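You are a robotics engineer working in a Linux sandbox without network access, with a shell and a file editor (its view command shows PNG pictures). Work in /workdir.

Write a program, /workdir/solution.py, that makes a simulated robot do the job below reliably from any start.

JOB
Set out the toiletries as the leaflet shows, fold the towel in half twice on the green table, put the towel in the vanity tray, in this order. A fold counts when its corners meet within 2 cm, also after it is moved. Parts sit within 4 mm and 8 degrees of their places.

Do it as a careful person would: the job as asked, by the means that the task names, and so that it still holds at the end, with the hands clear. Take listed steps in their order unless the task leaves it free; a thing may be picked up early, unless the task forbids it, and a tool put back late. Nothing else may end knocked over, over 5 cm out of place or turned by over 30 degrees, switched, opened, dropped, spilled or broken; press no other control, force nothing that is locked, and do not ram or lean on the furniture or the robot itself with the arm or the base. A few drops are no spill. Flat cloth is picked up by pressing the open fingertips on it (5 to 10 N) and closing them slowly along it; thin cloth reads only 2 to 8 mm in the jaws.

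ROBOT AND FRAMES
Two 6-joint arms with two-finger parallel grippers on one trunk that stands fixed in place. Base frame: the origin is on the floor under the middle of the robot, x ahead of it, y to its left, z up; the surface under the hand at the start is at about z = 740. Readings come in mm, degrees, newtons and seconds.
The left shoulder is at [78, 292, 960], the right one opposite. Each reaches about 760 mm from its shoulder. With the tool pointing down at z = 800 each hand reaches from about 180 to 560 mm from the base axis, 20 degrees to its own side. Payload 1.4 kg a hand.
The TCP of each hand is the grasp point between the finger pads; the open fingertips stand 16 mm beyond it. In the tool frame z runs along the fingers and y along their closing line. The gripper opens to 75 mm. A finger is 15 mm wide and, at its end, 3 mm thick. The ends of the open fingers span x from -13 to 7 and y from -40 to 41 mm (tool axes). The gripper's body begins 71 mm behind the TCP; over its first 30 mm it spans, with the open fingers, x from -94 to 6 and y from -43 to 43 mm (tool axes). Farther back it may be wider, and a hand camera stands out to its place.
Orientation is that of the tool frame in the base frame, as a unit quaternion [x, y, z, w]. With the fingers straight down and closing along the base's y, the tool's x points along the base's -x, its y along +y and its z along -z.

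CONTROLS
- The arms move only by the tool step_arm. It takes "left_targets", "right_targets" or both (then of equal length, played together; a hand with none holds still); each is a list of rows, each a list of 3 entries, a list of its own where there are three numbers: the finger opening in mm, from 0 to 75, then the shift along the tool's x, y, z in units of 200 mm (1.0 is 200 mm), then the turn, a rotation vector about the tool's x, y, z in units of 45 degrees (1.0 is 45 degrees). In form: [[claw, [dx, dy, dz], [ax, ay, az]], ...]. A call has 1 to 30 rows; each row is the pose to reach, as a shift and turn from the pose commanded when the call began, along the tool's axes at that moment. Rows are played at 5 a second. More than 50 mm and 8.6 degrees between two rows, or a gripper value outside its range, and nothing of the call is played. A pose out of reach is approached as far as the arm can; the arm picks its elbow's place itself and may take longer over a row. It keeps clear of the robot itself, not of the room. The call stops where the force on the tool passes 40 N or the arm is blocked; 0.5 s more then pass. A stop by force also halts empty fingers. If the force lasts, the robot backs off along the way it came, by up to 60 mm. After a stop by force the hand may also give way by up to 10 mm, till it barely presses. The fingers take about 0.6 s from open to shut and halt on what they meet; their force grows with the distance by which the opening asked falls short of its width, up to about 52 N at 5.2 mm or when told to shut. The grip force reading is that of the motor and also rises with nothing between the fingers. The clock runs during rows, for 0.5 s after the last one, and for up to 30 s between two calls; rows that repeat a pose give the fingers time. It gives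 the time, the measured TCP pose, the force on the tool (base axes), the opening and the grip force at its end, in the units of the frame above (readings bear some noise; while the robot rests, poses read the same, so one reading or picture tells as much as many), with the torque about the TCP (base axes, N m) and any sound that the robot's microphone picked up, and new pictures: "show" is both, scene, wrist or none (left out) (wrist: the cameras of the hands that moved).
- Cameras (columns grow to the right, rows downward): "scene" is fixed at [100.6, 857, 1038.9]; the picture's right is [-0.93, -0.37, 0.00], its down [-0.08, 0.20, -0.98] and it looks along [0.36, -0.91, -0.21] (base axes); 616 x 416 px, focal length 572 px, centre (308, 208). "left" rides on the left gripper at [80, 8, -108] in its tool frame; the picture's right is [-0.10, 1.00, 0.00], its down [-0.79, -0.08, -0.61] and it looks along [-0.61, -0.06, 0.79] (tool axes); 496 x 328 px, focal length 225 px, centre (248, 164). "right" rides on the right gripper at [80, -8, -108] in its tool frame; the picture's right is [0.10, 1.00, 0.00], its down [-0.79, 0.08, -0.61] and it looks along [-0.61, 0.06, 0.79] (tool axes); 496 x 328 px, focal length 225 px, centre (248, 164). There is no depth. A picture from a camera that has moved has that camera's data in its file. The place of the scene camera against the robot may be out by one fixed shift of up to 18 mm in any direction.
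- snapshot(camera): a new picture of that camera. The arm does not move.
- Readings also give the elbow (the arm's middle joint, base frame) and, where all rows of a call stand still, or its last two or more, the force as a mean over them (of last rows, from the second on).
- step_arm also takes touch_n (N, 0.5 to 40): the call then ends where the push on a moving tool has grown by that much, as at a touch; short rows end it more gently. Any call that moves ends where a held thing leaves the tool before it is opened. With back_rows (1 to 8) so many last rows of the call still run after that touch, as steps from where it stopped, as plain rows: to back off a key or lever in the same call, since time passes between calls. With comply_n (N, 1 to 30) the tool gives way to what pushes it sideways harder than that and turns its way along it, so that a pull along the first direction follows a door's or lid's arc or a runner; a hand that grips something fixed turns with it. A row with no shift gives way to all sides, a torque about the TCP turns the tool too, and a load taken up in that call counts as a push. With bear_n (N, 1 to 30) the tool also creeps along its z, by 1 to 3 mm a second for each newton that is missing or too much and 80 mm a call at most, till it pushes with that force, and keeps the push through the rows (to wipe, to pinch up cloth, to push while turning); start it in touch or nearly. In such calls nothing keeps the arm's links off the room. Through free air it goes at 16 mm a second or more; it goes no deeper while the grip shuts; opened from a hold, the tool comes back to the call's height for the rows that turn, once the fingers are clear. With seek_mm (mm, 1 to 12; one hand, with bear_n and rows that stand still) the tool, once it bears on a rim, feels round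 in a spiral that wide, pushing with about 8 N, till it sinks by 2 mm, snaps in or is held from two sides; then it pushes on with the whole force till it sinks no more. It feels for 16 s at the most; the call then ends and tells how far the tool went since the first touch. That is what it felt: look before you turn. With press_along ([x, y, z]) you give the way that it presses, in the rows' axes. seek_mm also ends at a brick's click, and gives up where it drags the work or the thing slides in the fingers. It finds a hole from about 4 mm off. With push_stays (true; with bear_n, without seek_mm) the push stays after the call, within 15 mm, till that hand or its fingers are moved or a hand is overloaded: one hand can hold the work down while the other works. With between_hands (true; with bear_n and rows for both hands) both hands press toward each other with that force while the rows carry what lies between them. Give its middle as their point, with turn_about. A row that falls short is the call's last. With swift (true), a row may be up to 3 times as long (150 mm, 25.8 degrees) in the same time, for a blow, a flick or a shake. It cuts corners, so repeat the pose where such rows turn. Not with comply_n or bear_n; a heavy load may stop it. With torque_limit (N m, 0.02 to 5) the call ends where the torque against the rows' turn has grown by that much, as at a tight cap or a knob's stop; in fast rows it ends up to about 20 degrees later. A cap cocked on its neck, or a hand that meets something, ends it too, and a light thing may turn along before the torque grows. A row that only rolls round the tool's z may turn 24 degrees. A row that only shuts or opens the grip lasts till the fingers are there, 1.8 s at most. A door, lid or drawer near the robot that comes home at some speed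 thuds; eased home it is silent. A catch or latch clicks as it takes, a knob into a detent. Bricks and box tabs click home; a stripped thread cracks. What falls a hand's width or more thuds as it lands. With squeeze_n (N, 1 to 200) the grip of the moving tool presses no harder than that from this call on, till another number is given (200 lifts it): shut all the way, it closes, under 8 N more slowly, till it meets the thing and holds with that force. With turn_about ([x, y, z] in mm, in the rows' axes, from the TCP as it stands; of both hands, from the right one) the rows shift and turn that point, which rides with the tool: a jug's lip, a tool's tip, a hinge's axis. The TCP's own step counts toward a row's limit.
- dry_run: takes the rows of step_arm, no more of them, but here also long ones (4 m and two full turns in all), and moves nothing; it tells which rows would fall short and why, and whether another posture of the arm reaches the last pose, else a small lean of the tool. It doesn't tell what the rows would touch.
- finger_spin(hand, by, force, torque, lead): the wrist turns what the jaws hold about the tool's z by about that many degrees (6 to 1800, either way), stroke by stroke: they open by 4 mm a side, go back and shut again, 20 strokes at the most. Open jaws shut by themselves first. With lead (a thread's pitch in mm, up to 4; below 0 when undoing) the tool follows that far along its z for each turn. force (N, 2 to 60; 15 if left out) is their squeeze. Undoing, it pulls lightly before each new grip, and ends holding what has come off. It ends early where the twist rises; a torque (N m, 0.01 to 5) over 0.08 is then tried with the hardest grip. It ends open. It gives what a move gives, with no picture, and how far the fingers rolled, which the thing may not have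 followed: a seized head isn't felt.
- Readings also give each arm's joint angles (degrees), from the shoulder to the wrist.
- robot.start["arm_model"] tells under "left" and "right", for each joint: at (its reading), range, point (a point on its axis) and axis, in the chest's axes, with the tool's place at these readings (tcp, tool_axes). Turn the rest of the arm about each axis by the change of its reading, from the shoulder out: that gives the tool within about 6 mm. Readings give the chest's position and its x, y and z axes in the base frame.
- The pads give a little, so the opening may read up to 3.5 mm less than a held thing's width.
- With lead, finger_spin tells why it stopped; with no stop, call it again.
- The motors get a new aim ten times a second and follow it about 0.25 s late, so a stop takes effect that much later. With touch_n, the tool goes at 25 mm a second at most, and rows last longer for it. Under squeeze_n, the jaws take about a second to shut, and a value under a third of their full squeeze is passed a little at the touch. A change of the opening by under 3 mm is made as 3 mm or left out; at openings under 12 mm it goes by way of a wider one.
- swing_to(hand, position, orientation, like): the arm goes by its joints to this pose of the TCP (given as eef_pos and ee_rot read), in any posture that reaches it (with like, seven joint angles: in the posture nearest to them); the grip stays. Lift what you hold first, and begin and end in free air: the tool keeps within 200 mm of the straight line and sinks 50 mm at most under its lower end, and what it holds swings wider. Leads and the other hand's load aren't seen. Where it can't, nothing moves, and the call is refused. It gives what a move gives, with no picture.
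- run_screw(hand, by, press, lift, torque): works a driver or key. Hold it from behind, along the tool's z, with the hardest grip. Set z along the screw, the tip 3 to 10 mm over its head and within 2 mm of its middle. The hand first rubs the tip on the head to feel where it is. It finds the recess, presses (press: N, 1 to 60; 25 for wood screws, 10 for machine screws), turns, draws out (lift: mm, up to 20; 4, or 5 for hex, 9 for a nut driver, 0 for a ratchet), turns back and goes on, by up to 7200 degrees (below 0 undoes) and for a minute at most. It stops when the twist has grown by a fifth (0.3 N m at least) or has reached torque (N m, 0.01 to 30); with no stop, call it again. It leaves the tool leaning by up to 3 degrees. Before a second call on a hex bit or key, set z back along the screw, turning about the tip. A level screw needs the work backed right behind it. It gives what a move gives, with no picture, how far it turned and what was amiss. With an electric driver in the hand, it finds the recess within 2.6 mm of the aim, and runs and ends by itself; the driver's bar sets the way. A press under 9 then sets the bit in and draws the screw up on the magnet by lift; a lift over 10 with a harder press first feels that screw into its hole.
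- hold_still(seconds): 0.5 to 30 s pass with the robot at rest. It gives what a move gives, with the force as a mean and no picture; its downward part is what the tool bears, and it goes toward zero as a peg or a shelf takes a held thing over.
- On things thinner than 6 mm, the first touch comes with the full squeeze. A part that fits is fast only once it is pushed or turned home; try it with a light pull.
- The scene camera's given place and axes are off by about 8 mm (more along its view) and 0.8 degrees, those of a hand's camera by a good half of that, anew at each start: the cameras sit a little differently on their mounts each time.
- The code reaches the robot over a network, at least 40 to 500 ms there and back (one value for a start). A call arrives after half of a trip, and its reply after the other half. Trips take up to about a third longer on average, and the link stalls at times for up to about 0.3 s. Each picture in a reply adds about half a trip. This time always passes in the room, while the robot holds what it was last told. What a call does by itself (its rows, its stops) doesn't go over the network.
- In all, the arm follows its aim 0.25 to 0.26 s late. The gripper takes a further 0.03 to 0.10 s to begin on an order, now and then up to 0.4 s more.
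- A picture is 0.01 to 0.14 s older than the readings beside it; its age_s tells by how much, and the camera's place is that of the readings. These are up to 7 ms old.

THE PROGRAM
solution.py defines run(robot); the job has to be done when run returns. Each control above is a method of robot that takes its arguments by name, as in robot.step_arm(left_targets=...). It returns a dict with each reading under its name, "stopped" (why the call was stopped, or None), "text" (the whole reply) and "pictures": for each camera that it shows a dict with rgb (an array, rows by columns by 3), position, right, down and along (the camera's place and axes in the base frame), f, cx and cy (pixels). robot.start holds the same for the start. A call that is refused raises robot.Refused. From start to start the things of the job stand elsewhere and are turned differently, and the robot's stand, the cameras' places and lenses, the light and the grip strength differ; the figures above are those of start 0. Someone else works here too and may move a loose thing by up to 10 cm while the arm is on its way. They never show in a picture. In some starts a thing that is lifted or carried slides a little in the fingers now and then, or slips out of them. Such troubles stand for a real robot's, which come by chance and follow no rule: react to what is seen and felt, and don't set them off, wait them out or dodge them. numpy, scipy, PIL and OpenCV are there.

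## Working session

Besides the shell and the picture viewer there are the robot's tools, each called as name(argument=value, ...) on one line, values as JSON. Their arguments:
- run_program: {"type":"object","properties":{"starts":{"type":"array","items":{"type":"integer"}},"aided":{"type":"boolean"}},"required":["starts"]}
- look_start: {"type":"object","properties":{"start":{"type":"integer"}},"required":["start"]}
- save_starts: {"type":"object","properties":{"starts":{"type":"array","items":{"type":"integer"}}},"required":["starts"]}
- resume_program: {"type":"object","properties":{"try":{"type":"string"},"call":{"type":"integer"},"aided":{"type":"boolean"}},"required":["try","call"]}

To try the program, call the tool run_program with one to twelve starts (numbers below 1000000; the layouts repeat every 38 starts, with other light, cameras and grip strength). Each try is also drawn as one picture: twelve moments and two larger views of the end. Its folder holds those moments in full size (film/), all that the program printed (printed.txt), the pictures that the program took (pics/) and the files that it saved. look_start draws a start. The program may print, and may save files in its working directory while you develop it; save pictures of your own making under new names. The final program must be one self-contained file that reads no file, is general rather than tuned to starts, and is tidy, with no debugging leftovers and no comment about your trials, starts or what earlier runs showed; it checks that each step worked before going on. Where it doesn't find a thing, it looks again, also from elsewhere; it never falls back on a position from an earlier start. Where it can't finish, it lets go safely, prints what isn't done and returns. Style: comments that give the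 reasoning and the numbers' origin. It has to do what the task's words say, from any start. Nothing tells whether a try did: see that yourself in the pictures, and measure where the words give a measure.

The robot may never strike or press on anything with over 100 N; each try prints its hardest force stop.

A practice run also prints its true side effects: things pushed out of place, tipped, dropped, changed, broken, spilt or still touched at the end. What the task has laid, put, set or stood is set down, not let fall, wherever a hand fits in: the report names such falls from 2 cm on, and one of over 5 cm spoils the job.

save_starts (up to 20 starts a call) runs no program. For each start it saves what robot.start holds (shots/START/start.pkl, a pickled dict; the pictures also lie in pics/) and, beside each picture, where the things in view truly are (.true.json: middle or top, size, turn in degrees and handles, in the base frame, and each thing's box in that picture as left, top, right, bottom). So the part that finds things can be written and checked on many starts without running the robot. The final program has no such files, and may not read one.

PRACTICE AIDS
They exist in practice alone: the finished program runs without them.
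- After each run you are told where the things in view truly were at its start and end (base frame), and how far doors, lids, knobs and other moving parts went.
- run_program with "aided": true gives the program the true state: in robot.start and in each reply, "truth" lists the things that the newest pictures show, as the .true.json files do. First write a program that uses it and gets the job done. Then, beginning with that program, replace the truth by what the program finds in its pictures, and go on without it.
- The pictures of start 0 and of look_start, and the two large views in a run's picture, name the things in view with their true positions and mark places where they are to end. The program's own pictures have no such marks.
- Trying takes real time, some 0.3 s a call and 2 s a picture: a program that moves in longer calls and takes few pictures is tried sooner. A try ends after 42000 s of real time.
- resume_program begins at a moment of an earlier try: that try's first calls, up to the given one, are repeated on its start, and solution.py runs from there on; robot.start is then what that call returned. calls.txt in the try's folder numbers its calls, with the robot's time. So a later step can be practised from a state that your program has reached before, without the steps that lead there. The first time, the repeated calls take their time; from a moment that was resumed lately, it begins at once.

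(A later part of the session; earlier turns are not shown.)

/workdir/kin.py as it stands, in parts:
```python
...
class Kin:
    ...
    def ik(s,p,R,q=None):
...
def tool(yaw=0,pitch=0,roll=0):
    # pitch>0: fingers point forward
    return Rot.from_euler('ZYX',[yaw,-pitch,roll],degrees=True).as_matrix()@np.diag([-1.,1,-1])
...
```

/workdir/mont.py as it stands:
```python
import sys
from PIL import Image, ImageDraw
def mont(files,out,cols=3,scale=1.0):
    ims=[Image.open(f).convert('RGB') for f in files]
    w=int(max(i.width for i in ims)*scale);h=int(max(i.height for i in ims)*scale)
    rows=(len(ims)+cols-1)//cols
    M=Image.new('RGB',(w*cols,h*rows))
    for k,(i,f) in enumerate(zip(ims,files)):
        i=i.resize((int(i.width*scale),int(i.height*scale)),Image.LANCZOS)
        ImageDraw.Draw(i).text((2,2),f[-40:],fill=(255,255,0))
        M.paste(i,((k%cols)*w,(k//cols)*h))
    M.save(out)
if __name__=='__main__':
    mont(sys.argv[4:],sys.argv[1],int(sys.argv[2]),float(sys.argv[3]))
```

```bash
cd /workdir; ls runs/005_start0 runs/005_start0/pics; cat runs/005_start0/calls.txt | cut -c1-200; grep -v "^\[{'name" runs/005_start0/printed.txt | head -70 | cut -c1-250; python3 mont.py v/a.png 3 1.3 $(ls runs/005_start0/pics/*.png | tail -n +4 | head -9)
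```

```text
runs/005_start0:
calls.txt
film
film.png
pics
printed.txt
solution.py

runs/005_start0/pics:
000_left.json
000_left.png
000_right.json
000_right.png
000_scene.json
000_scene.png
002_left.json
002_left.png
004_right.json
004_right.png
006_right.json
006_right.png
009_right.json
009_right.png
011_right.json
011_right.png
013_right.json
013_right.png
015_right.json
015_right.png
017_left.json
017_left.png
018_left.json
018_left.png
018_scene.json
018_scene.png
1 1.1 s swing_to
2 1.2 s snapshot
3 2.4 s swing_to
4 2.5 s snapshot
5 3.7 s swing_to
6 3.8 s snapshot
7 5.1 s swing_to
8 5.2 s snapshot
9 6.2 s swing_to
10 6.3 s snapshot
11 6.6 s snapshot
12 7.7 s swing_to
13 7.8 s snapshot
14 8.9 s swing_to
15 9.0 s snapshot
16 10.3 s step_arm
17 10.5 s dry_run
['Refused', 'start']
[300, 330, 1000] 0 0 time_s: 1.1
left_eef_pos: [301.6, 328.8, 999.9]
left_ee_rot: [0.001, 1.0, 0.001, -0.002]
left_wrist_force: [2.2, 0.2, 2.2]
left_ft_torque: [0.0, 0.01, 0.06]
left_finger_gap: 75.0
left_gripper_force: 0.1
left_joint angles: [-5.7, 3.6, 0.0, 96.5, 80.2, 90.1, -5.8]
left_elbow: [95.9, 304.0, 1223.0]
right_eef_pos: [267.7, -59.5, 991.6]
right_ee_rot: [-0.002, 1.0, 0.001, 0.004]
right_wrist_force: [-0.3, 0.8, -0.2]
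right_ft_torque: [0.0, 0.03, -0.01]
right_finger_gap: 75.0
right_gripper_force: 0.2
right_joint angles: [43.9, 16.5, 0.0, 83.0, 80.1, 90.3, 43.6]
right_elbow: [128.2, -234.2, 1213.1]
chest position: [-0.2, 0.0, 960.2]
chest axes: [[1.0, 0.0001, 0.0], [-0.0001, 1.0, 0.0], [0.0, 0.0, 1.0]]
taken
[350, -200, 980] 0 0 time_s: 2.4
left_eef_pos: [301.6, 329.9, 999.7]
left_ee_rot: [0.001, 1.0, 0.001, -0.003]
left_wrist_force: [2.1, 0.1, 1.5]
left_ft_torque: [0.04, 0.03, 0.03]
left_finger_gap: 75.0
left_gripper_force: 0.0
left_joint angles: [-5.9, 3.6, 0.0, 96.5, 80.2, 90.1, -6.0]
left_elbow: [95.9, 304.0, 1223.0]
right_eef_pos: [350.9, -198.0, 984.9]
right_ee_rot: [-0.003, 1.0, -0.001, 0.011]
right_wrist_force: [-0.1, 0.7, 1.0]
right_ft_torque: [-0.02, -0.02, -0.05]
right_finger_gap: 75.0
right_gripper_force: 0.0
right_joint angles: [17.2, 16.2, 0.0, 84.8, 77.9, 90.4, 16.9]
right_elbow: [149.2, -271.8, 1214.1]
chest position: [-0.2, 0.0, 960.2]
chest axes: [[1.0, 0.0, 0.0], [0.0, 1.0, 0.0], [0.0, 0.0, 1.0]]
taken
[450, -230, 880] 0 5 time_s: 3.7
left_eef_pos: [301.6, 330.0, 999.7]
left_ee_rot: [0.001, 1.0, 0.001, -0.003]
left_wrist_force: [2.7, -0.2, 0.9]
left_ft_torque: [0.02, -0.02, 0.03]
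left_finger_gap: 75.0
left_gripper_force: 0.0
left_joint angles: [-5.9, 3.6, 0.0, 96.5, 80.2, 90.1, -6.0]
left_elbow: [95.9, 304.0, 1223.0]
right_eef_pos: [446.1, -228.6, 881.2]
right_ee_rot: [0.002, 0.999, 0.001, 0.039]
right_wrist_force: [-4.2, -0.6, -1.1]
right_ft_torque: [0.0, 0.0, -0.09]
right_finger_gap: 75.0
right_gripper_force: 0.1
right_joint angles: [9.7, 34.7, 0.0, 81.1, 59.8, 90.7, 9.9]
right_elbow: [227.9, -271.0, 1177.1]
chest position: [-0.2, 0.0, 960.2]
chest axes: [[1.0, 0.0, 0.0], [0.0, 1.0, 0.0], [0.0, 0.0, 1.0]]
taken
[640, -100, 900] 10 40 time_s: 5.1
left_eef_pos: [301.5, 330.1, 999.7]
left_ee_rot: [0.0, 1.0, 0.001, -0.003]
left_wrist_force: [2.5, -0.4, 0.2]
left_ft_torque: [0.03, 0.04, 0.03]
left_finger_gap: 75.0
left_gripper_force: 0.1
left_joint angles: [-5.9, 3.6, 0.0, 96.5, 80.2, 90.1, -6.0]
left_elbow: [95.9, 304.0, 1223.0]
```

View /workdir/v/a.png

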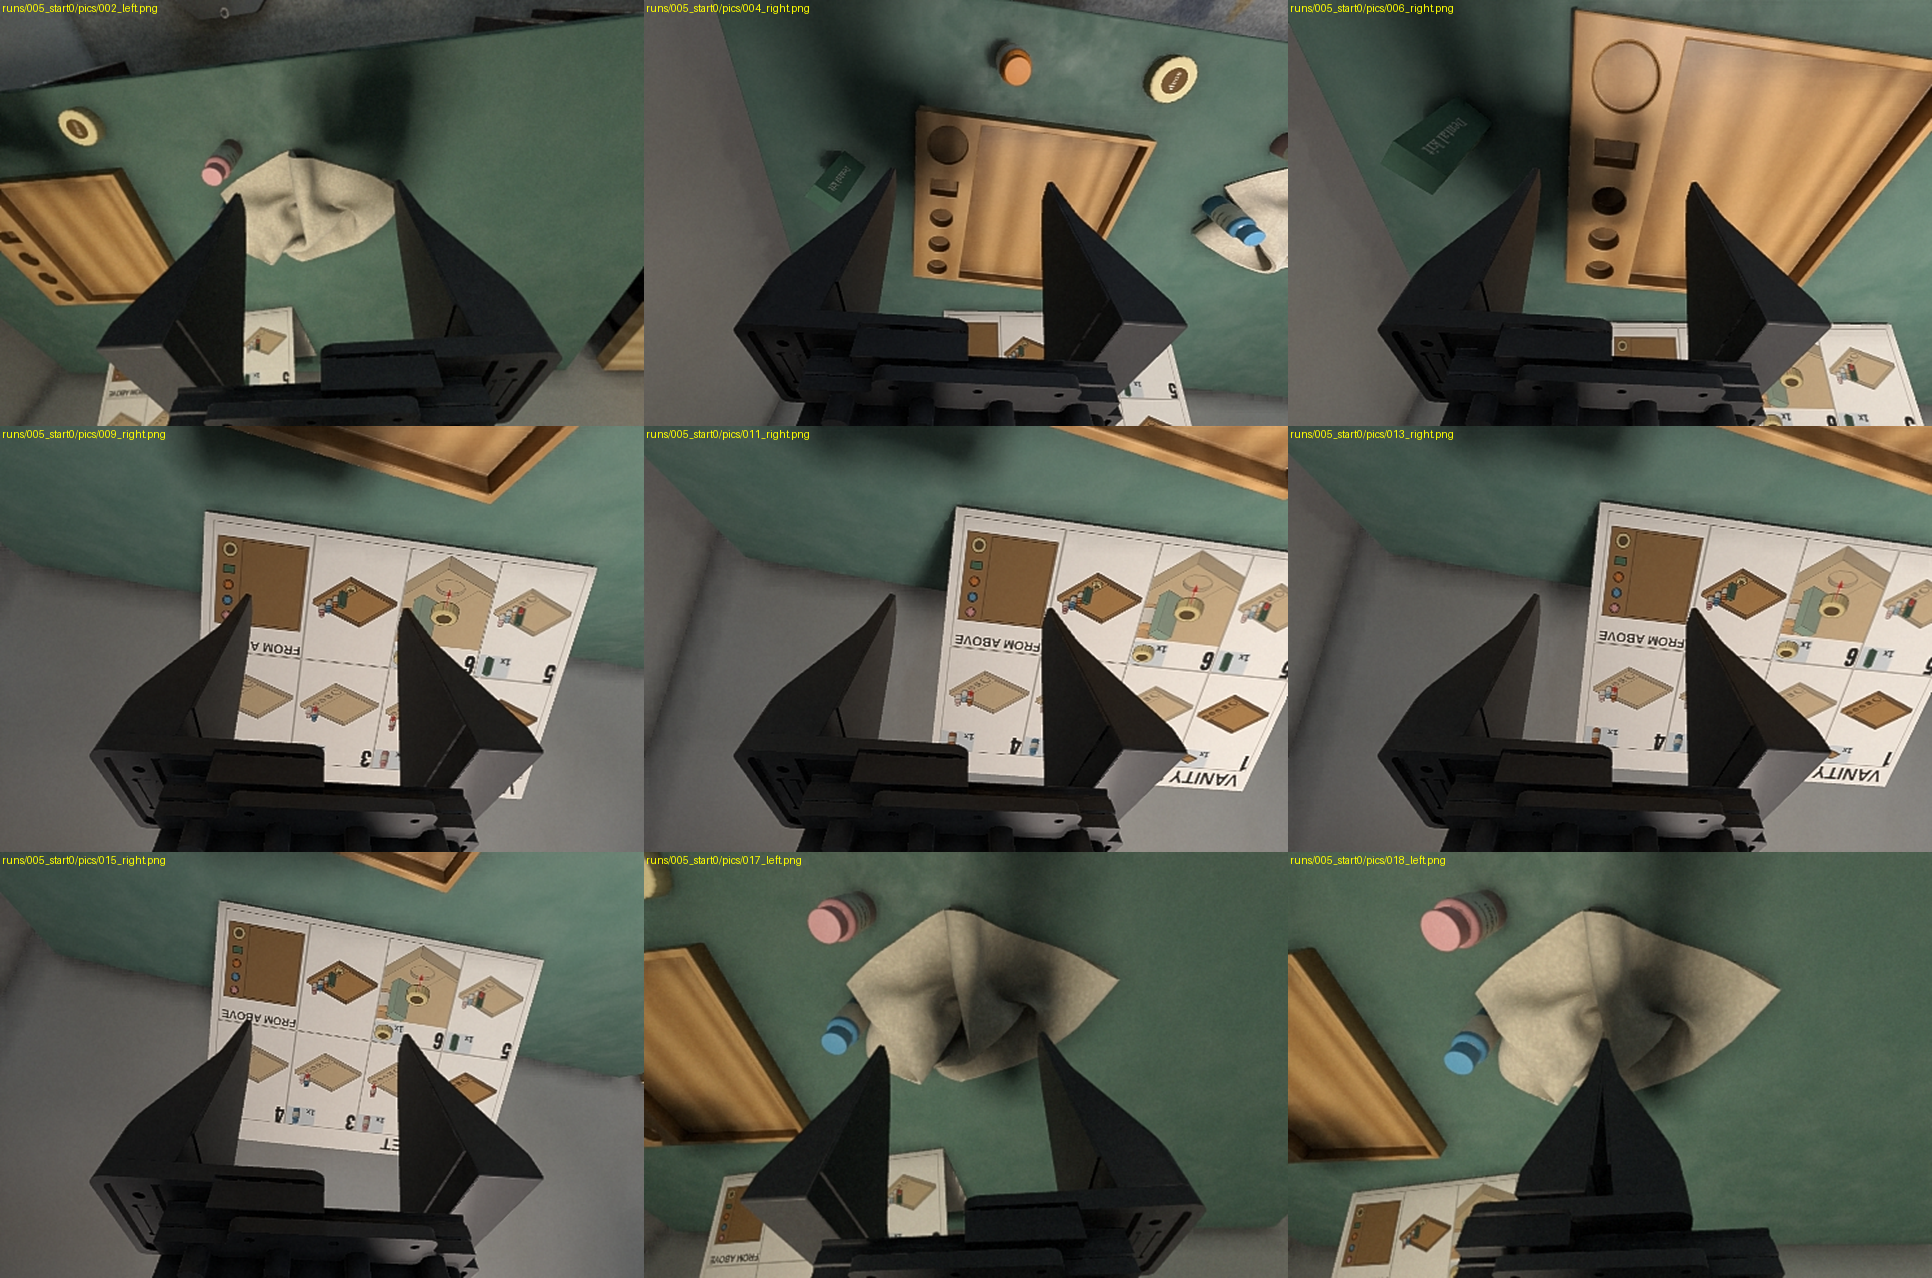

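```bash
cd /workdir; sed -n '1,/^if __name__/p' kin.py | head -n -1 > solution.py
cat >> solution.py <<'E'
def run(robot):
    def go(h,p,yaw,pitch):
        try:
            r=robot.swing_to(hand=h,position=list(map(float,p)),orientation=Rot.from_matrix(tool(yaw,pitch)).as_quat().tolist())
            print(p,yaw,pitch,r[h+'_eef_pos'])
        except robot.Refused as e:
            print('refused',e)
        robot.hold_still(seconds=0.5)
        r=robot.snapshot(camera=h)
    go('right',[600,-100,900],10,40)
    go('right',[720,-110,830],15,55)
    go('right',[715,-40,830],20,58)
    go('right',[735,-100,880],15,60)
    go('right',[400,-250,950],0,20)
    go('left',[600,200,900],-10,40)
    go('left',[710,110,840],-15,55)
    go('left',[720,50,840],-20,60)
    go('left',[740,70,950],-20,70)
E
```

```text
(no output)
```

run_program(starts=[0])

```text
start 0: the program ran to its end; ended at 21 s after 27 calls; force stops 0; side effects: none; picture: runs/006_start0/film.png
truly, at the start (base frame, mm): lotion bottle middle [371.0, 185.0, 779.0], turned 177.0 degrees; mouthwash bottle middle [467.0, 154.0, 779.0], turned 16.0 degrees; bath gel bottle middle [321.0, -171.0, 779.0], turned -171.0 degrees; dental kit middle [473.0, -358.0, 785.0], turned 52.0 degrees; wrapped soap middle [318.0, 3.0, 750.0], turned -2.0 degrees; towel middle [483.0, 265.0, 760.0], its own corners [[502.0, 305.0, 743.0], [526.0, 184.0, 744.0], [438.0, 149.0, 744.0], [431.0, 386.0, 743.0]], 31% lying open; green table top [630.0, 170.0, 740.0], turned -90.0 degrees; vanity tray top [520.0, -91.0, 746.0], turned -90.0 degrees; vanity tray middle [520.0, -125.0, 752.0], turned -90.0 degrees
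truly, at the end (base frame, mm): lotion bottle middle [371.0, 185.0, 779.0], turned 177.0 degrees; mouthwash bottle middle [467.0, 154.0, 779.0], turned 16.0 degrees; bath gel bottle middle [321.0, -171.0, 779.0], turned -171.0 degrees; dental kit middle [473.0, -358.0, 785.0], turned 52.0 degrees; wrapped soap middle [318.0, 3.0, 750.0], turned -2.0 degrees; towel middle [483.0, 265.0, 760.0], its own corners [[502.0, 305.0, 743.0], [526.0, 184.0, 744.0], [438.0, 149.0, 744.0], [431.0, 386.0, 743.0]], 31% lying open; green table top [630.0, 170.0, 740.0], turned -90.0 degrees; vanity tray top [520.0, -91.0, 746.0], turned -90.0 degrees; leaflet middle [835.0, 14.0, 873.0], turned -82.0 degrees; vanity tray middle [520.0, -125.0, 752.0], turned -90.0 degrees
[600, -100, 900] 10 40 [593.9, -103.6, 894.6]
[720, -110, 830] 15 55 [714.9, -109.9, 828.4]
[715, -40, 830] 20 58 [715.2, -42.1, 836.5]
[735, -100, 880] 15 60 [734.7, -98.7, 867.4]
[400, -250, 950] 0 20 [401.9, -247.9, 947.5]
[600, 200, 900] -10 40 [594.3, 198.1, 900.2]
[710, 110, 840] -15 55 [706.4, 112.7, 838.7]
[720, 50, 840] -20 60 [720.6, 53.8, 845.4]
[740, 70, 950] -20 70 [739.1, 66.8, 945.3]
```

```bash
cd /workdir; ls runs/006_start0/pics/*.png; python3 - <<'E'
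from PIL import Image
import glob
f=sorted(glob.glob('runs/006_start0/pics/*.png'))[3:]
M=Image.new('RGB',(1984,1312))
for k,i in enumerate([1,2,6,8]):
    M.paste(Image.open(f[i]).rotate(180).resize((992,656),Image.LANCZOS),(k%2*992,k//2*656))
M.save('v/a.png')
E
```

```text
runs/006_start0/pics/000_left.png
runs/006_start0/pics/000_right.png
runs/006_start0/pics/000_scene.png
runs/006_start0/pics/003_right.png
runs/006_start0/pics/006_right.png
runs/006_start0/pics/010_right.png
runs/006_start0/pics/013_right.png
runs/006_start0/pics/017_right.png
runs/006_start0/pics/020_left.png
runs/006_start0/pics/023_left.png
runs/006_start0/pics/027_left.png
runs/006_start0/pics/030_left.png
```

View /workdir/v/a.png

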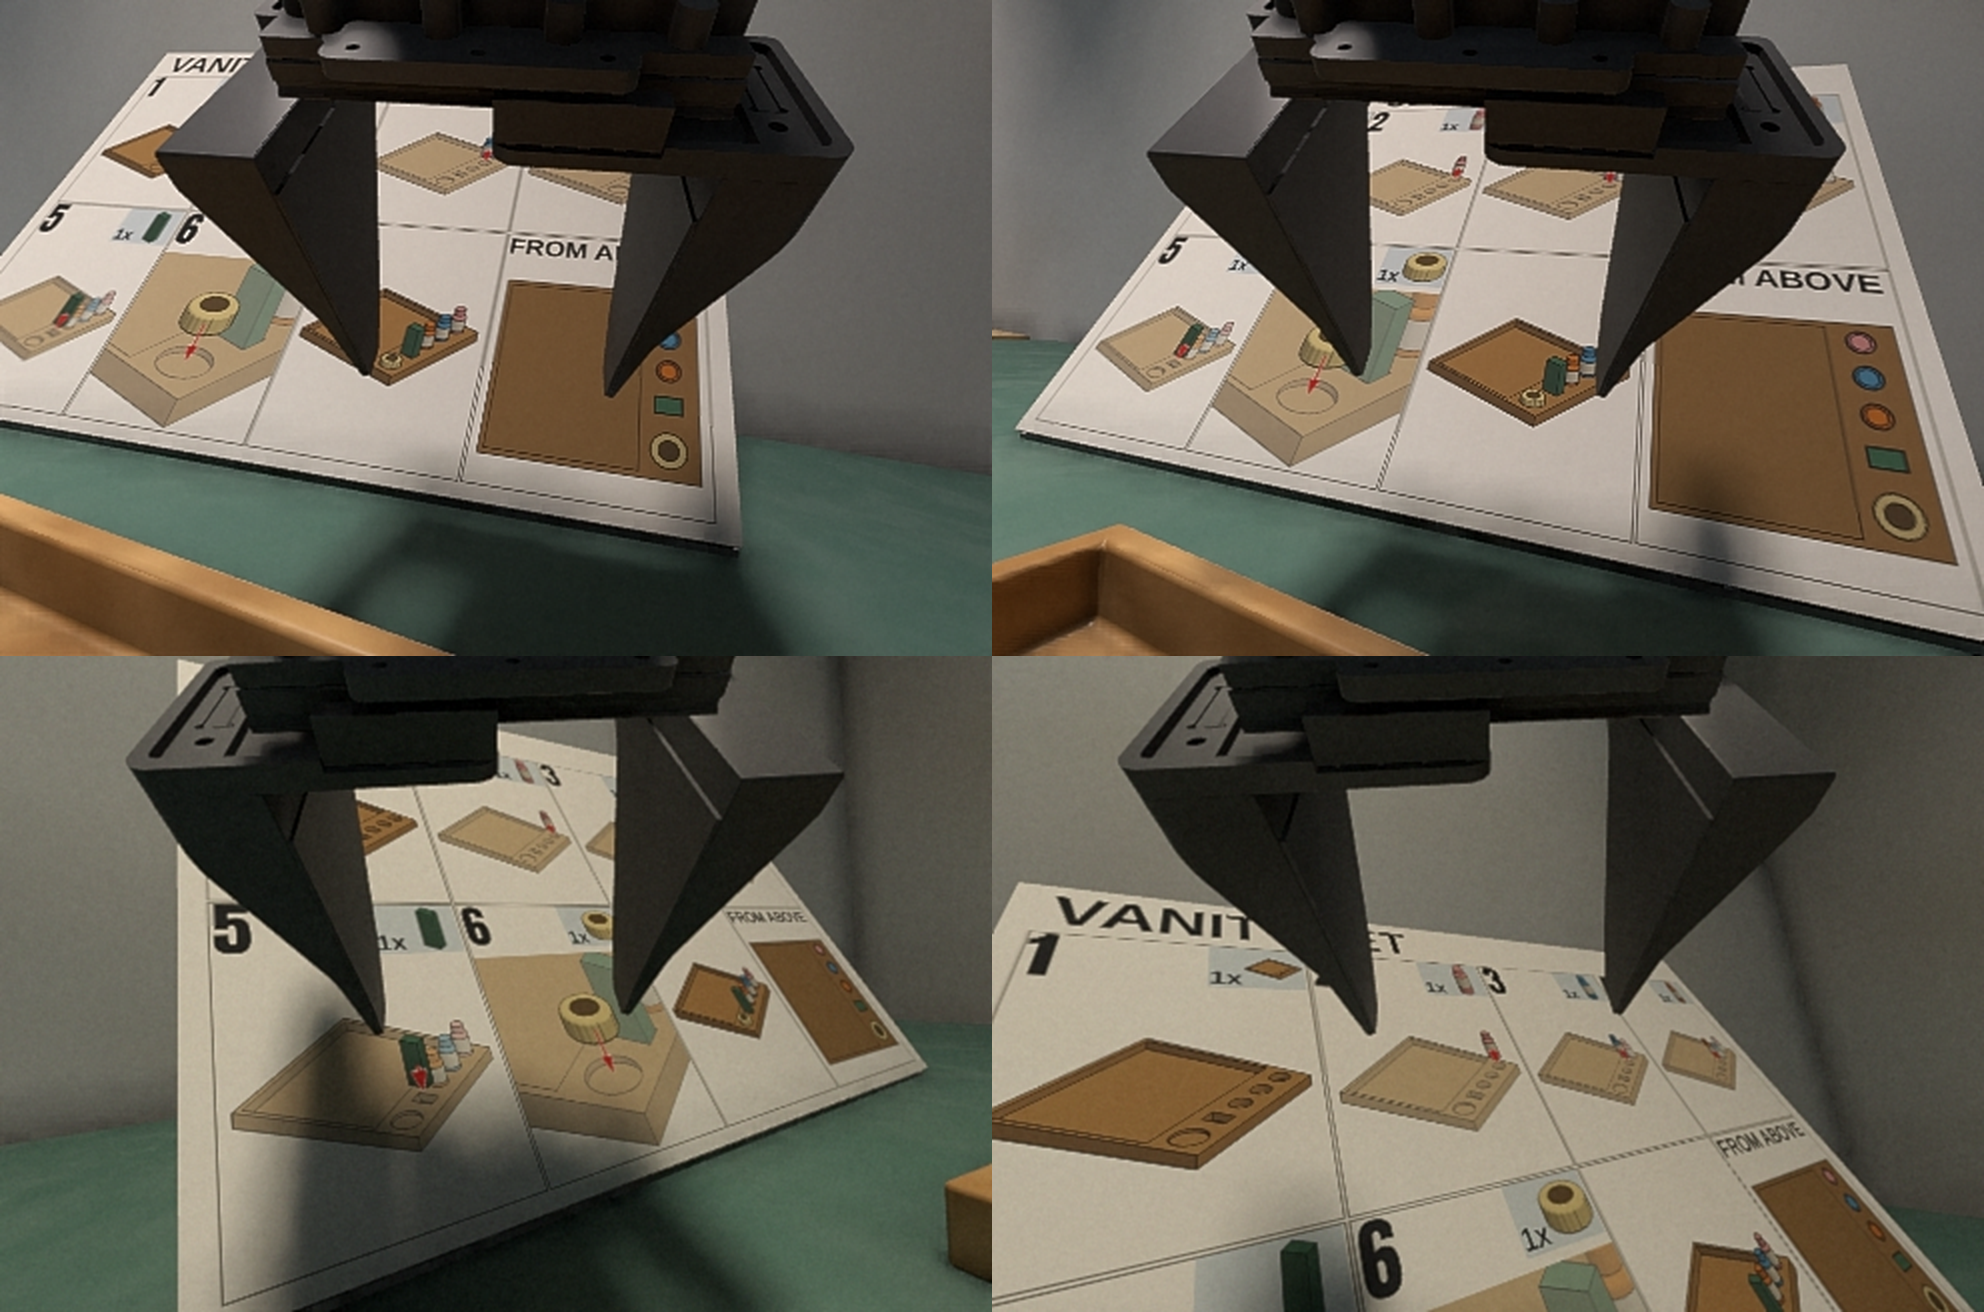

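```bash
cd /workdir; sed -n '1,/^if __name__/p' kin.py | head -n -1 > solution.py
cat >> solution.py <<'E'
def run(robot):
    S=robot.start
    LOG=[('start',S)]
    K={h:Kin(S['arm_model'][h],np.array(S['chest position'])) for h in ['left','right']}
    tray=[t for t in S['truth'] if t['name']=='vanity tray' and 'centre' in t][0]
    c=np.array(tray['centre'])
    rng=np.random.default_rng(1)
    def go(h,p,R):
        try:
            r=robot.swing_to(hand=h,position=list(map(float,p)),orientation=Rot.from_matrix(R).as_quat().tolist())
            return True
        except robot.Refused as e:
            print('refused',e)
    for h,o,sg in [('right','left',1),('left','right',-1)]:
        go(o,[220,sg*480,980],tool(sg*45,0))
        n=0
        while n<22:
            p=np.array([rng.uniform(200,c[0]+50),c[1]+rng.uniform(-300,300),rng.uniform(900,1020)])
            az=np.degrees(np.arctan2(c[1]-p[1],c[0]-p[0]))
            R=tool(az+rng.uniform(-25,25),rng.uniform(-25,35),rng.uniform(-15,15))
            q,e=K[h].ik(p,R)
            if e>1 or (np.minimum(q-K[h].rng[:,0],K[h].rng[:,1]-q)<5).any() or abs(q[4]-90)>45: continue
            cam=p+R@[80,0,-108]
            d=R.T@(c-cam)
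            z=d@[-0.61,0,0.79]; v=d@[-0.79,0,-0.61]/z; u=d[1]/z
            if abs(u)>0.4 or not -0.4<v<0.05: continue
            if not go(h,p,R): continue
            r=robot.hold_still(seconds=0.7)
            s=robot.snapshot(camera=h)
            LOG.append(('view',h,p,R,r,s)); n+=1
    go('left',[220,480,980],tool(45,0))
    h='right'
    for p,R in [(np.array([450,-230,900.]),tool(0,20)),(np.array([640,-230,900.]),tool(0,50))]:
        go(h,p,R)
        for ax in range(3):
            for st in [2]*5+[-2]*10+[2]*5:
                d=np.zeros(3); d[ax]=st
                r=robot.step_arm(right_targets=[[75,list(R.T@d/200),[0,0,0]]])
                p=p+d
                LOG.append(('step',h,p,R,r))
                print(ax,st,p,np.round(r['right_eef_pos']-p,1),r['right_wrist_force'],np.round(np.array(r['right_joint angles'])[K[h].idx]-K[h].ik(p,R)[0],2))
    pickle.dump(LOG,open('log.pkl','wb'))
E
```

```text
(no output)
```

run_program(starts=[0,8,6], aided=true)

```text
start 0: the program ran to its end; ended at 229 s after 257 calls; force stops 0; side effects: none; picture: runs/007_start0/film.png
truly, at the start (base frame, mm): lotion bottle middle [371.0, 185.0, 779.0], turned 177.0 degrees; mouthwash bottle middle [467.0, 154.0, 779.0], turned 16.0 degrees; bath gel bottle middle [321.0, -171.0, 779.0], turned -171.0 degrees; dental kit middle [473.0, -358.0, 785.0], turned 52.0 degrees; wrapped soap middle [318.0, 3.0, 750.0], turned -2.0 degrees; towel middle [483.0, 265.0, 760.0], its own corners [[502.0, 305.0, 743.0], [526.0, 184.0, 744.0], [438.0, 149.0, 744.0], [431.0, 386.0, 743.0]], 31% lying open; green table top [630.0, 170.0, 740.0], turned -90.0 degrees; vanity tray top [520.0, -91.0, 746.0], turned -90.0 degrees; vanity tray middle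 [520.0, -125.0, 752.0], turned -90.0 degrees
truly, at the end (base frame, mm): lotion bottle middle [371.0, 185.0, 779.0], turned 177.0 degrees; mouthwash bottle middle [467.0, 154.0, 779.0], turned 16.0 degrees; bath gel bottle middle [321.0, -171.0, 779.0], turned -171.0 degrees; dental kit middle [473.0, -358.0, 785.0], turned 52.0 degrees; wrapped soap middle [318.0, 3.0, 750.0], turned -2.0 degrees; towel middle [483.0, 265.0, 760.0], its own corners [[502.0, 305.0, 743.0], [526.0, 184.0, 744.0], [438.0, 149.0, 744.0], [431.0, 386.0, 743.0]], 31% lying open; green table top [630.0, 170.0, 740.0], turned -90.0 degrees; vanity tray top [520.0, -91.0, 746.0], turned -90.0 degrees; vanity tray middle [520.0, -125.0, 752.0], turned -90.0 degrees; leaflet middle [835.0, 14.0, 873.0], turned -82.0 degrees
0.] [2.  1.7 3.6] [1.7, 0.6, 0.4] [ 0.18 -0.04 -0.68  0.41  0.35  0.22]
1 2 [ 640. -238.  900.] [1.4 0.7 2.8] [1.7, 0.6, 1.6] [ 0.15 -0.1  -0.48  0.35  0.17  0.16]
1 2 [ 640. -236.  900.] [ 1.1 -0.4  3.1] [1.7, -0.1, 0.7] [ 0.01 -0.16 -0.38  0.29  0.09  0.01]
1 2 [ 640. -234.  900.] [ 1.2 -1.5  3.1] [2.0, 0.8, 0.1] [-0.22 -0.22 -0.27  0.22 -0.08 -0.14]
1 2 [ 640. -232.  900.] [ 0.9 -2.6  2.8] [-1.1, -0.1, 0.4] [-0.36 -0.28 -0.16  0.16 -0.26 -0.29]
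1 2 [ 640. -230.  900.] [ 0.9 -1.6  2.9] [-0.1, -0.8, 0.5] [-0.29 -0.35 -0.04  0.09 -0.44 -0.34]
2 2 [ 640. -230.  902.] [ 0.7 -1.3  0.8] [-2.1, -0.4, -0.2] [-0.19 -0.21  0.2  -0.28 -0.44 -0.34]
2 2 [ 640. -230.  904.] [-0.5 -1.  -1.7] [-2.9, 0.5, -0.8] [-0.19 -0.07  0.45 -0.37 -0.34 -0.34]
2 2 [ 640. -230.  906.] [-1.  -1.  -3.3] [-2.4, -0.3, -1.2] [-0.19  0.06  0.59 -0.35 -0.34 -0.34]
2 2 [ 640. -230.  908.] [-1.4 -1.1 -5.5] [-0.1, -0.2, -1.2] [-0.19  0.19  0.75 -0.63 -0.34 -0.34]
2 2 [ 640. -230.  910.] [-2.  -1.1 -7.5] [-1.3, -1.2, -1.1] [-0.19  0.21  0.91 -0.61 -0.34 -0.34]
2 -2 [ 640. -230.  908.] [-2.1 -1.  -5.7] [-0.5, -1.2, 0.2] [-0.19  0.19  0.55 -0.13 -0.34 -0.34]
2 -2 [ 640. -230.  906.] [-2.1 -1.  -3.8] [0.5, -0.5, -1.0] [-0.19  0.06  0.29  0.25 -0.34 -0.34]
2 -2 [ 640. -230.  904.] [-2.3 -1.1 -2.2] [-1.3, -0.5, -1.0] [-0.19 -0.07  0.15  0.63 -0.34 -0.34]
2 -2 [ 640. -230.  902.] [-1.3 -0.7  0.8] [1.4, -0.3, 0.1] [-0.19 -0.21 -0.1   0.72 -0.34 -0.34]
2 -2 [ 640. -230.  900.] [-0.6 -0.8  2.9] [2.0, -0.3, 0.2] [-0.19 -0.35 -0.34  0.89 -0.34 -0.34]
2 -2 [ 640. -230.  898.] [ 0.3 -0.7  5.1] [0.1, -0.8, 0.6] [-0.19 -0.39 -0.48  0.77 -0.34 -0.34]
2 -2 [ 640. -230.  896.] [ 0.8 -0.7  7. ] [1.5, 0.1, 0.9] [-0.19 -0.53 -0.61  0.85 -0.34 -0.34]
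2 -2 [ 640. -230.  894.] [ 0.2 -0.9  6.9] [-0.7, -0.2, 1.3] [-0.19 -0.68 -0.44  0.82 -0.34 -0.34]
2 -2 [ 640. -230.  892.] [ 1.  -0.9  9. ] [3.7, 0.4, 1.3] [-0.19 -0.83 -0.46  0.69 -0.44 -0.34]
2 -2 [ 640. -230.  890.] [ 1.2 -0.6  8.2] [-0.4, -0.7, 1.6] [-0.19 -0.68 -0.58  0.77 -0.34 -0.34]
2 2 [ 640. -230.  892.] [ 1.1 -0.6  6.4] [-0.5, -0.2, 1.3] [-0.19 -0.63 -0.26  0.49 -0.34 -0.34]
2 2 [ 640. -230.  894.] [ 0.9 -1.   4.7] [-0.9, -1.2, -0.2] [-0.19 -0.48 -0.14  0.12 -0.44 -0.34]
2 2 [ 640. -230.  896.] [ 0.8 -0.7  2.7] [-1.4, -0.6, -0.4] [-0.19 -0.33  0.09 -0.25 -0.34 -0.34]
2 2 [ 640. -230.  898.] [-0.2 -0.7 -0.4] [-5.1, -0.7, -0.5] [-0.19 -0.19  0.32 -0.33 -0.34 -0.34]
2 2 [ 640. -230.  900.] [-0.5 -1.2 -1.6] [-1.2, 0.1, -0.3] [-0.19 -0.05  0.46 -0.41 -0.44 -0.34]

start 8: the program ran to its end; ended at 249 s after 257 calls; force stops 1, the hardest at 88 N; side effects: none; picture: runs/007_start8/film.png
truly, at the start (base frame, mm): lotion bottle middle [355.0, 163.0, 779.0], turned -175.0 degrees; mouthwash bottle middle [454.0, -271.0, 779.0], turned 134.0 degrees; bath gel bottle middle [281.0, 43.0, 779.0], turned -135.0 degrees; dental kit middle [293.0, 140.0, 785.0], turned -155.0 degrees; wrapped soap middle [267.0, -69.0, 750.0], turned -138.0 degrees; towel middle [401.0, 327.0, 762.0], its own corners [[397.0, 363.0, 743.0], [496.0, 282.0, 743.0], [444.0, 231.0, 761.0], [295.0, 384.0, 743.0]], 29% lying open; green table top [580.0, 220.0, 740.0], turned -90.0 degrees; vanity tray top [470.0, -41.0, 746.0], turned -90.0 degrees; vanity tray middle [470.0, -75.0, 752.0], turned -90.0 degrees
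truly, at the end (base frame, mm): lotion bottle middle [355.0, 163.0, 779.0], turned -175.0 degrees; mouthwash bottle middle [454.0, -271.0, 779.0], turned 134.0 degrees; bath gel bottle middle [281.0, 43.0, 779.0], turned -135.0 degrees; dental kit middle [293.0, 140.0, 785.0], turned -155.0 degrees; wrapped soap middle [267.0, -69.0, 750.0], turned -138.0 degrees; towel middle [401.0, 327.0, 762.0], its own corners [[397.0, 363.0, 743.0], [496.0, 282.0, 743.0], [444.0, 231.0, 761.0], [295.0, 384.0, 743.0]], 29% lying open; green table top [580.0, 220.0, 740.0], turned -90.0 degrees; vanity tray top [470.0, -41.0, 746.0], turned -90.0 degrees; vanity tray middle [470.0, -75.0, 752.0], turned -90.0 degrees; leaflet middle [779.0, 41.0, 873.0], turned -96.0 degrees
240.  900.] [0.4 2.7 2.9] [2.1, 0.9, 1.1] [ 0.38 -0.29  0.08 -0.21  0.55  0.51]
1 2 [ 640. -238.  900.] [0.4 1.  2.8] [2.1, 0.1, 0.2] [ 0.14 -0.35  0.18 -0.27  0.37  0.36]
1 2 [ 640. -236.  900.] [0.  0.1 2.7] [0.8, -0.4, 0.7] [ 0.01 -0.41  0.28 -0.33  0.29  0.2 ]
1 2 [ 640. -234.  900.] [ 0.  -0.8  2.6] [-2.7, -0.6, 0.7] [-0.02 -0.37  0.39 -0.39  0.11  0.05]
1 2 [ 640. -232.  900.] [-0.3 -1.6  2.7] [0.3, -0.3, -0.3] [-0.16 -0.53  0.51 -0.45 -0.07  0.  ]
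1 2 [ 640. -230.  900.] [-0.6 -1.1  2.4] [-4.4, -1.3, 0.1] [-0.19 -0.5   0.52 -0.42 -0.25 -0.25]
2 2 [ 640. -230.  902.] [-1.2 -1.2  0.3] [-5.4, -2.1, -0.5] [-0.19 -0.46  0.76 -0.6  -0.25 -0.15]
2 2 [ 640. -230.  904.] [-1.1 -1.  -0.8] [-2.1, -1.1, -1.5] [-0.19 -0.33  0.81 -0.58 -0.25 -0.15]
2 2 [ 640. -230.  906.] [-1.1 -1.2 -2.3] [-2.8, -0.9, -0.6] [-0.19 -0.19  0.76 -0.66 -0.25 -0.15]
2 2 [ 640. -230.  908.] [-0.9 -1.2 -3.1] [-2.5, -1.3, -0.8] [-0.19 -0.06  0.71 -0.65 -0.25 -0.15]
2 2 [ 640. -230.  910.] [-1.4 -1.3 -4.3] [-3.3, -1.5, -1.9] [-0.19  0.06  0.67 -0.53 -0.25 -0.15]
2 -2 [ 640. -230.  908.] [-1.4 -1.3 -2.6] [-2.6, -1.1, -1.8] [-0.19 -0.06  0.41 -0.15 -0.25 -0.15]
2 -2 [ 640. -230.  906.] [-1.4 -1.3 -0.6] [0.4, -0.5, 0.4] [-0.19 -0.19  0.26  0.24 -0.25 -0.15]
2 -2 [ 640. -230.  904.] [-1.4 -1.3  1.4] [-0.1, -0.7, 0.4] [-0.19 -0.33  0.01  0.62 -0.25 -0.15]
2 -2 [ 640. -230.  902.] [-0.5 -1.1  4.1] [0.8, 0.3, 0.2] [-0.19 -0.46 -0.24  0.7  -0.25 -0.15]
2 -2 [ 640. -230.  900.] [ 0.5 -1.   6.6] [0.4, 0.4, 0.5] [-0.19 -0.5  -0.48  0.78 -0.25 -0.15]
2 -2 [ 640. -230.  898.] [ 0.4 -0.5  7.6] [0.3, -0.1, 1.4] [-0.09 -0.74 -0.42  0.66 -0.25 -0.15]
2 -2 [ 640. -230.  896.] [ 1.  -0.6  9.4] [3.3, 0.2, 1.5] [-0.09 -0.78 -0.55  0.73 -0.25 -0.15]
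2 -2 [ 640. -230.  894.] [ 1.5 -0.5  9.8] [0.7, 0.2, 1.6] [-0.09 -0.73 -0.58  0.61 -0.25 -0.15]
2 -2 [ 640. -230.  892.] [ 2.1 -0.4  9.8] [-0.6, -0.5, 1.5] [-0.09 -0.67 -0.8   0.78 -0.25 -0.15]
2 -2 [ 640. -230.  890.] [ 1.1 -0.4  9. ] [1.2, 0.0, 1.5] [-0.09 -0.73 -0.53  0.75 -0.25 -0.15]
2 2 [ 640. -230.  892.] [ 1.2 -0.3  7.4] [-0.8, 0.7, 0.5] [-0.09 -0.67 -0.3   0.38 -0.25 -0.15]
2 2 [ 640. -230.  894.] [ 1.1 -0.1  5.2] [-0.5, 0.2, 1.1] [-0.09 -0.43 -0.08  0.01 -0.15 -0.15]
2 2 [ 640. -230.  896.] [ 0.9 -0.1  3.1] [-2.6, -0.2, -0.4] [-0.09 -0.28  0.15 -0.27 -0.15 -0.15]
2 2 [ 640. -230.  898.] [-0.2 -0.3  0.4] [0.0, -0.3, -1.3] [-0.09 -0.24  0.28 -0.34 -0.15 -0.15]
2 2 [ 640. -230.  900.] [-0.6 -0.4 -2. ] [-1.3, -0.2, -1.1] [-0.09 -0.1   0.52 -0.52 -0.15 -0.15]

start 6: the program ran to its end; ended at 241 s after 257 calls; force stops 1, the hardest at 64 N; side effects: none; picture: runs/007_start6/film.png
truly, at the start (base frame, mm): lotion bottle middle [419.0, 54.0, 779.0], turned 118.0 degrees; mouthwash bottle middle [395.0, -52.0, 779.0], turned 39.0 degrees; bath gel bottle middle [389.0, -157.0, 779.0], turned 139.0 degrees; dental kit middle [361.0, -311.0, 785.0], turned 155.0 degrees; wrapped soap middle [481.0, -402.0, 750.0], turned -109.0 degrees; towel middle [566.0, 309.0, 762.0], its own corners [[571.0, 336.0, 743.0], [628.0, 226.0, 743.0], [555.0, 202.0, 773.0], [486.0, 399.0, 743.0]], 28% lying open; green table top [680.0, 120.0, 740.0], turned -90.0 degrees; vanity tray top [570.0, -141.0, 746.0], turned -90.0 degrees; vanity tray middle [570.0, -175.0, 752.0], turned -90.0 degrees
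truly, at the end (base frame, mm): lotion bottle middle [419.0, 54.0, 779.0], turned 118.0 degrees; mouthwash bottle middle [395.0, -52.0, 779.0], turned 39.0 degrees; bath gel bottle middle [389.0, -157.0, 779.0], turned 139.0 degrees; dental kit middle [361.0, -311.0, 785.0], turned 155.0 degrees; wrapped soap middle [481.0, -402.0, 750.0], turned -109.0 degrees; towel middle [566.0, 309.0, 762.0], its own corners [[571.0, 336.0, 743.0], [628.0, 226.0, 743.0], [555.0, 202.0, 773.0], [486.0, 399.0, 743.0]], 28% lying open; green table top [680.0, 120.0, 740.0], turned -90.0 degrees; vanity tray top [570.0, -141.0, 746.0], turned -90.0 degrees; vanity tray middle [570.0, -175.0, 752.0], turned -90.0 degrees; leaflet middle [857.0, -110.0, 873.0], turned -81.0 degrees
0.  900.] [1.1 1.9 3.6] [1.6, 0.7, 0.2] [ 0.28 -0.12 -0.47  0.26  0.35  0.3 ]
1 2 [ 640. -238.  900.] [1.  0.5 3.5] [1.8, 0.2, 1.0] [ 0.05 -0.17 -0.36  0.2   0.27  0.15]
1 2 [ 640. -236.  900.] [ 0.9 -0.2  3.2] [0.6, -0.1, 0.2] [ 0.01 -0.23 -0.26  0.24  0.1   0.1 ]
1 2 [ 640. -234.  900.] [ 0.8 -1.   3.2] [-0.4, 0.1, 0.6] [-0.12 -0.3  -0.15  0.18 -0.08 -0.05]
1 2 [ 640. -232.  900.] [ 0.6 -1.9  3.3] [0.2, -0.7, 0.0] [-0.25 -0.36 -0.04  0.11 -0.26 -0.2 ]
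1 2 [ 640. -230.  900.] [ 0.5 -2.   3.5] [-1.9, -0.9, 1.0] [-0.29 -0.43  0.08  0.05 -0.34 -0.36]
2 2 [ 640. -230.  902.] [ 0.2 -1.4  1.2] [-2.8, -1.2, 0.1] [-0.19 -0.29  0.32 -0.23 -0.34 -0.36]
2 2 [ 640. -230.  904.] [-0.4 -1.4 -0.9] [-2.4, -1.1, -1.4] [-0.19 -0.15  0.47 -0.41 -0.44 -0.36]
2 2 [ 640. -230.  906.] [-1.  -1.7 -3.6] [-2.7, -1.2, -0.9] [-0.19 -0.02  0.72 -0.59 -0.44 -0.36]
2 2 [ 640. -230.  908.] [-0.9 -1.2 -4.7] [-2.5, -1.0, -1.2] [-0.19  0.11  0.77 -0.68 -0.44 -0.36]
2 2 [ 640. -230.  910.] [-1.7 -1.4 -6.3] [-5.4, -0.1, -1.6] [-0.19  0.23  0.73 -0.46 -0.34 -0.36]
2 -2 [ 640. -230.  908.] [-1.6 -1.5 -4.3] [-2.1, -0.9, -1.5] [-0.19  0.11  0.47 -0.08 -0.44 -0.36]
2 -2 [ 640. -230.  906.] [-1.6 -1.5 -2.4] [-2.6, -0.9, -0.8] [-0.19 -0.02  0.22  0.21 -0.44 -0.36]
2 -2 [ 640. -230.  904.] [-1.4 -1.5 -0.2] [1.5, -0.2, -0.1] [-0.19 -0.15  0.07  0.49 -0.44 -0.36]
2 -2 [ 640. -230.  902.] [-0.8 -1.5  1.9] [0.7, -1.1, -0.1] [-0.19 -0.29 -0.18  0.77 -0.44 -0.36]
2 -2 [ 640. -230.  900.] [ 0.7 -1.1  5.2] [2.0, 0.6, 0.9] [-0.19 -0.43 -0.42  0.65 -0.44 -0.36]
2 -2 [ 640. -230.  898.] [ 1.2 -0.9  7.2] [0.7, 0.2, 1.3] [-0.19 -0.57 -0.66  0.72 -0.44 -0.36]
2 -2 [ 640. -230.  896.] [ 1.6 -0.7  8.7] [1.2, 0.8, 1.4] [-0.19 -0.71 -0.49  0.6  -0.44 -0.36]
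2 -2 [ 640. -230.  894.] [ 1.4 -0.6  9.5] [0.1, -0.4, 2.3] [-0.19 -0.85 -0.52  0.68 -0.34 -0.36]
2 -2 [ 640. -230.  892.] [ 2.  -0.9 10.4] [0.6, 0.0, 1.3] [-0.19 -0.8  -0.65  0.65 -0.44 -0.36]
2 -2 [ 640. -230.  890.] [ 2.5 -0.5 10.8] [1.1, 0.9, 1.3] [-0.19 -0.75 -0.87  0.82 -0.44 -0.36]
2 2 [ 640. -230.  892.] [ 1.5 -0.6  7.7] [0.3, -0.5, 1.1] [-0.19 -0.6  -0.45  0.35 -0.34 -0.36]
2 2 [ 640. -230.  894.] [ 1.5 -0.7  5.7] [-0.7, 0.2, 1.0] [-0.19 -0.45 -0.22  0.08 -0.44 -0.36]
2 2 [ 640. -230.  896.] [ 1.5 -0.7  3.8] [-0.7, -0.7, -0.5] [-0.19 -0.31  0.01 -0.3  -0.44 -0.36]
2 2 [ 640. -230.  898.] [ 1.1 -0.8  1.6] [0.8, -0.1, -0.7] [-0.19 -0.17  0.24 -0.48 -0.44 -0.36]
2 2 [ 640. -230.  900.] [ 0.2 -0.8 -1.5] [-5.2, -1.8, -0.9] [-0.19 -0.03  0.48 -0.65 -0.34 -0.36]
```

```bash
cd /workdir; ls runs/007_start8; grep -v -E "snapshot$|hold_still$|swing_to$|step_arm$" runs/007_start{8,6}/calls.txt; python3 - <<'E'
import pickle,numpy as np
from PIL import Image
for s in [8,6]:
    L=pickle.load(open(f'runs/007_start{s}/log.pkl','rb'))
    V=[l for l in L if l[0]=='view']
    for i,(_,h,p,R,r,sn) in enumerate(V):
        e=np.array(r[h+'_eef_pos'])-p
        if np.linalg.norm(e)>14: print(s,i,h,V[i-1][2].round(),p.round(),e.round(),r[h+'_joint angles'],V[i-1][4][h+'_joint angles'])
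L=pickle.load(open(f'runs/007_start6/log.pkl','rb'))
V=[l for l in L if l[0]=='view']
print(V[0][5].keys())
M=Image.new('RGB',(496*4,328*3))
for k,v in enumerate(V[::4]): M.paste(Image.fromarray(v[5]['pictures'][v[1]]['rgb']),(k%4*496,k//4*328))
M.save('v/a.png')
E
```

```text
calls.txt
film
film.png
log.pkl
pics
printed.txt
solution.py
8 3 right [ 261. -326. 1003.] [ 288. -371.  977.] [-13.  32.  19.] [-21.9, -15.8, 0.0, 114.4, 77.9, 60.3, -89.2] [-17.8, -17.3, 0.0, 114.6, 80.4, 63.1, -85.1]
6 0 right [ 429.  121. 1011.] [ 315. -471.  977.] [ 1. 22.  9.] [-37.7, 2.7, 0.0, 100.1, 76.2, 62.3, -95.9] [-40.2, 5.1, 0.0, 99.0, 74.1, 91.6, 4.7]
dict_keys(['stopped', 'text', 'taken', 'truth', 'pictures'])
```

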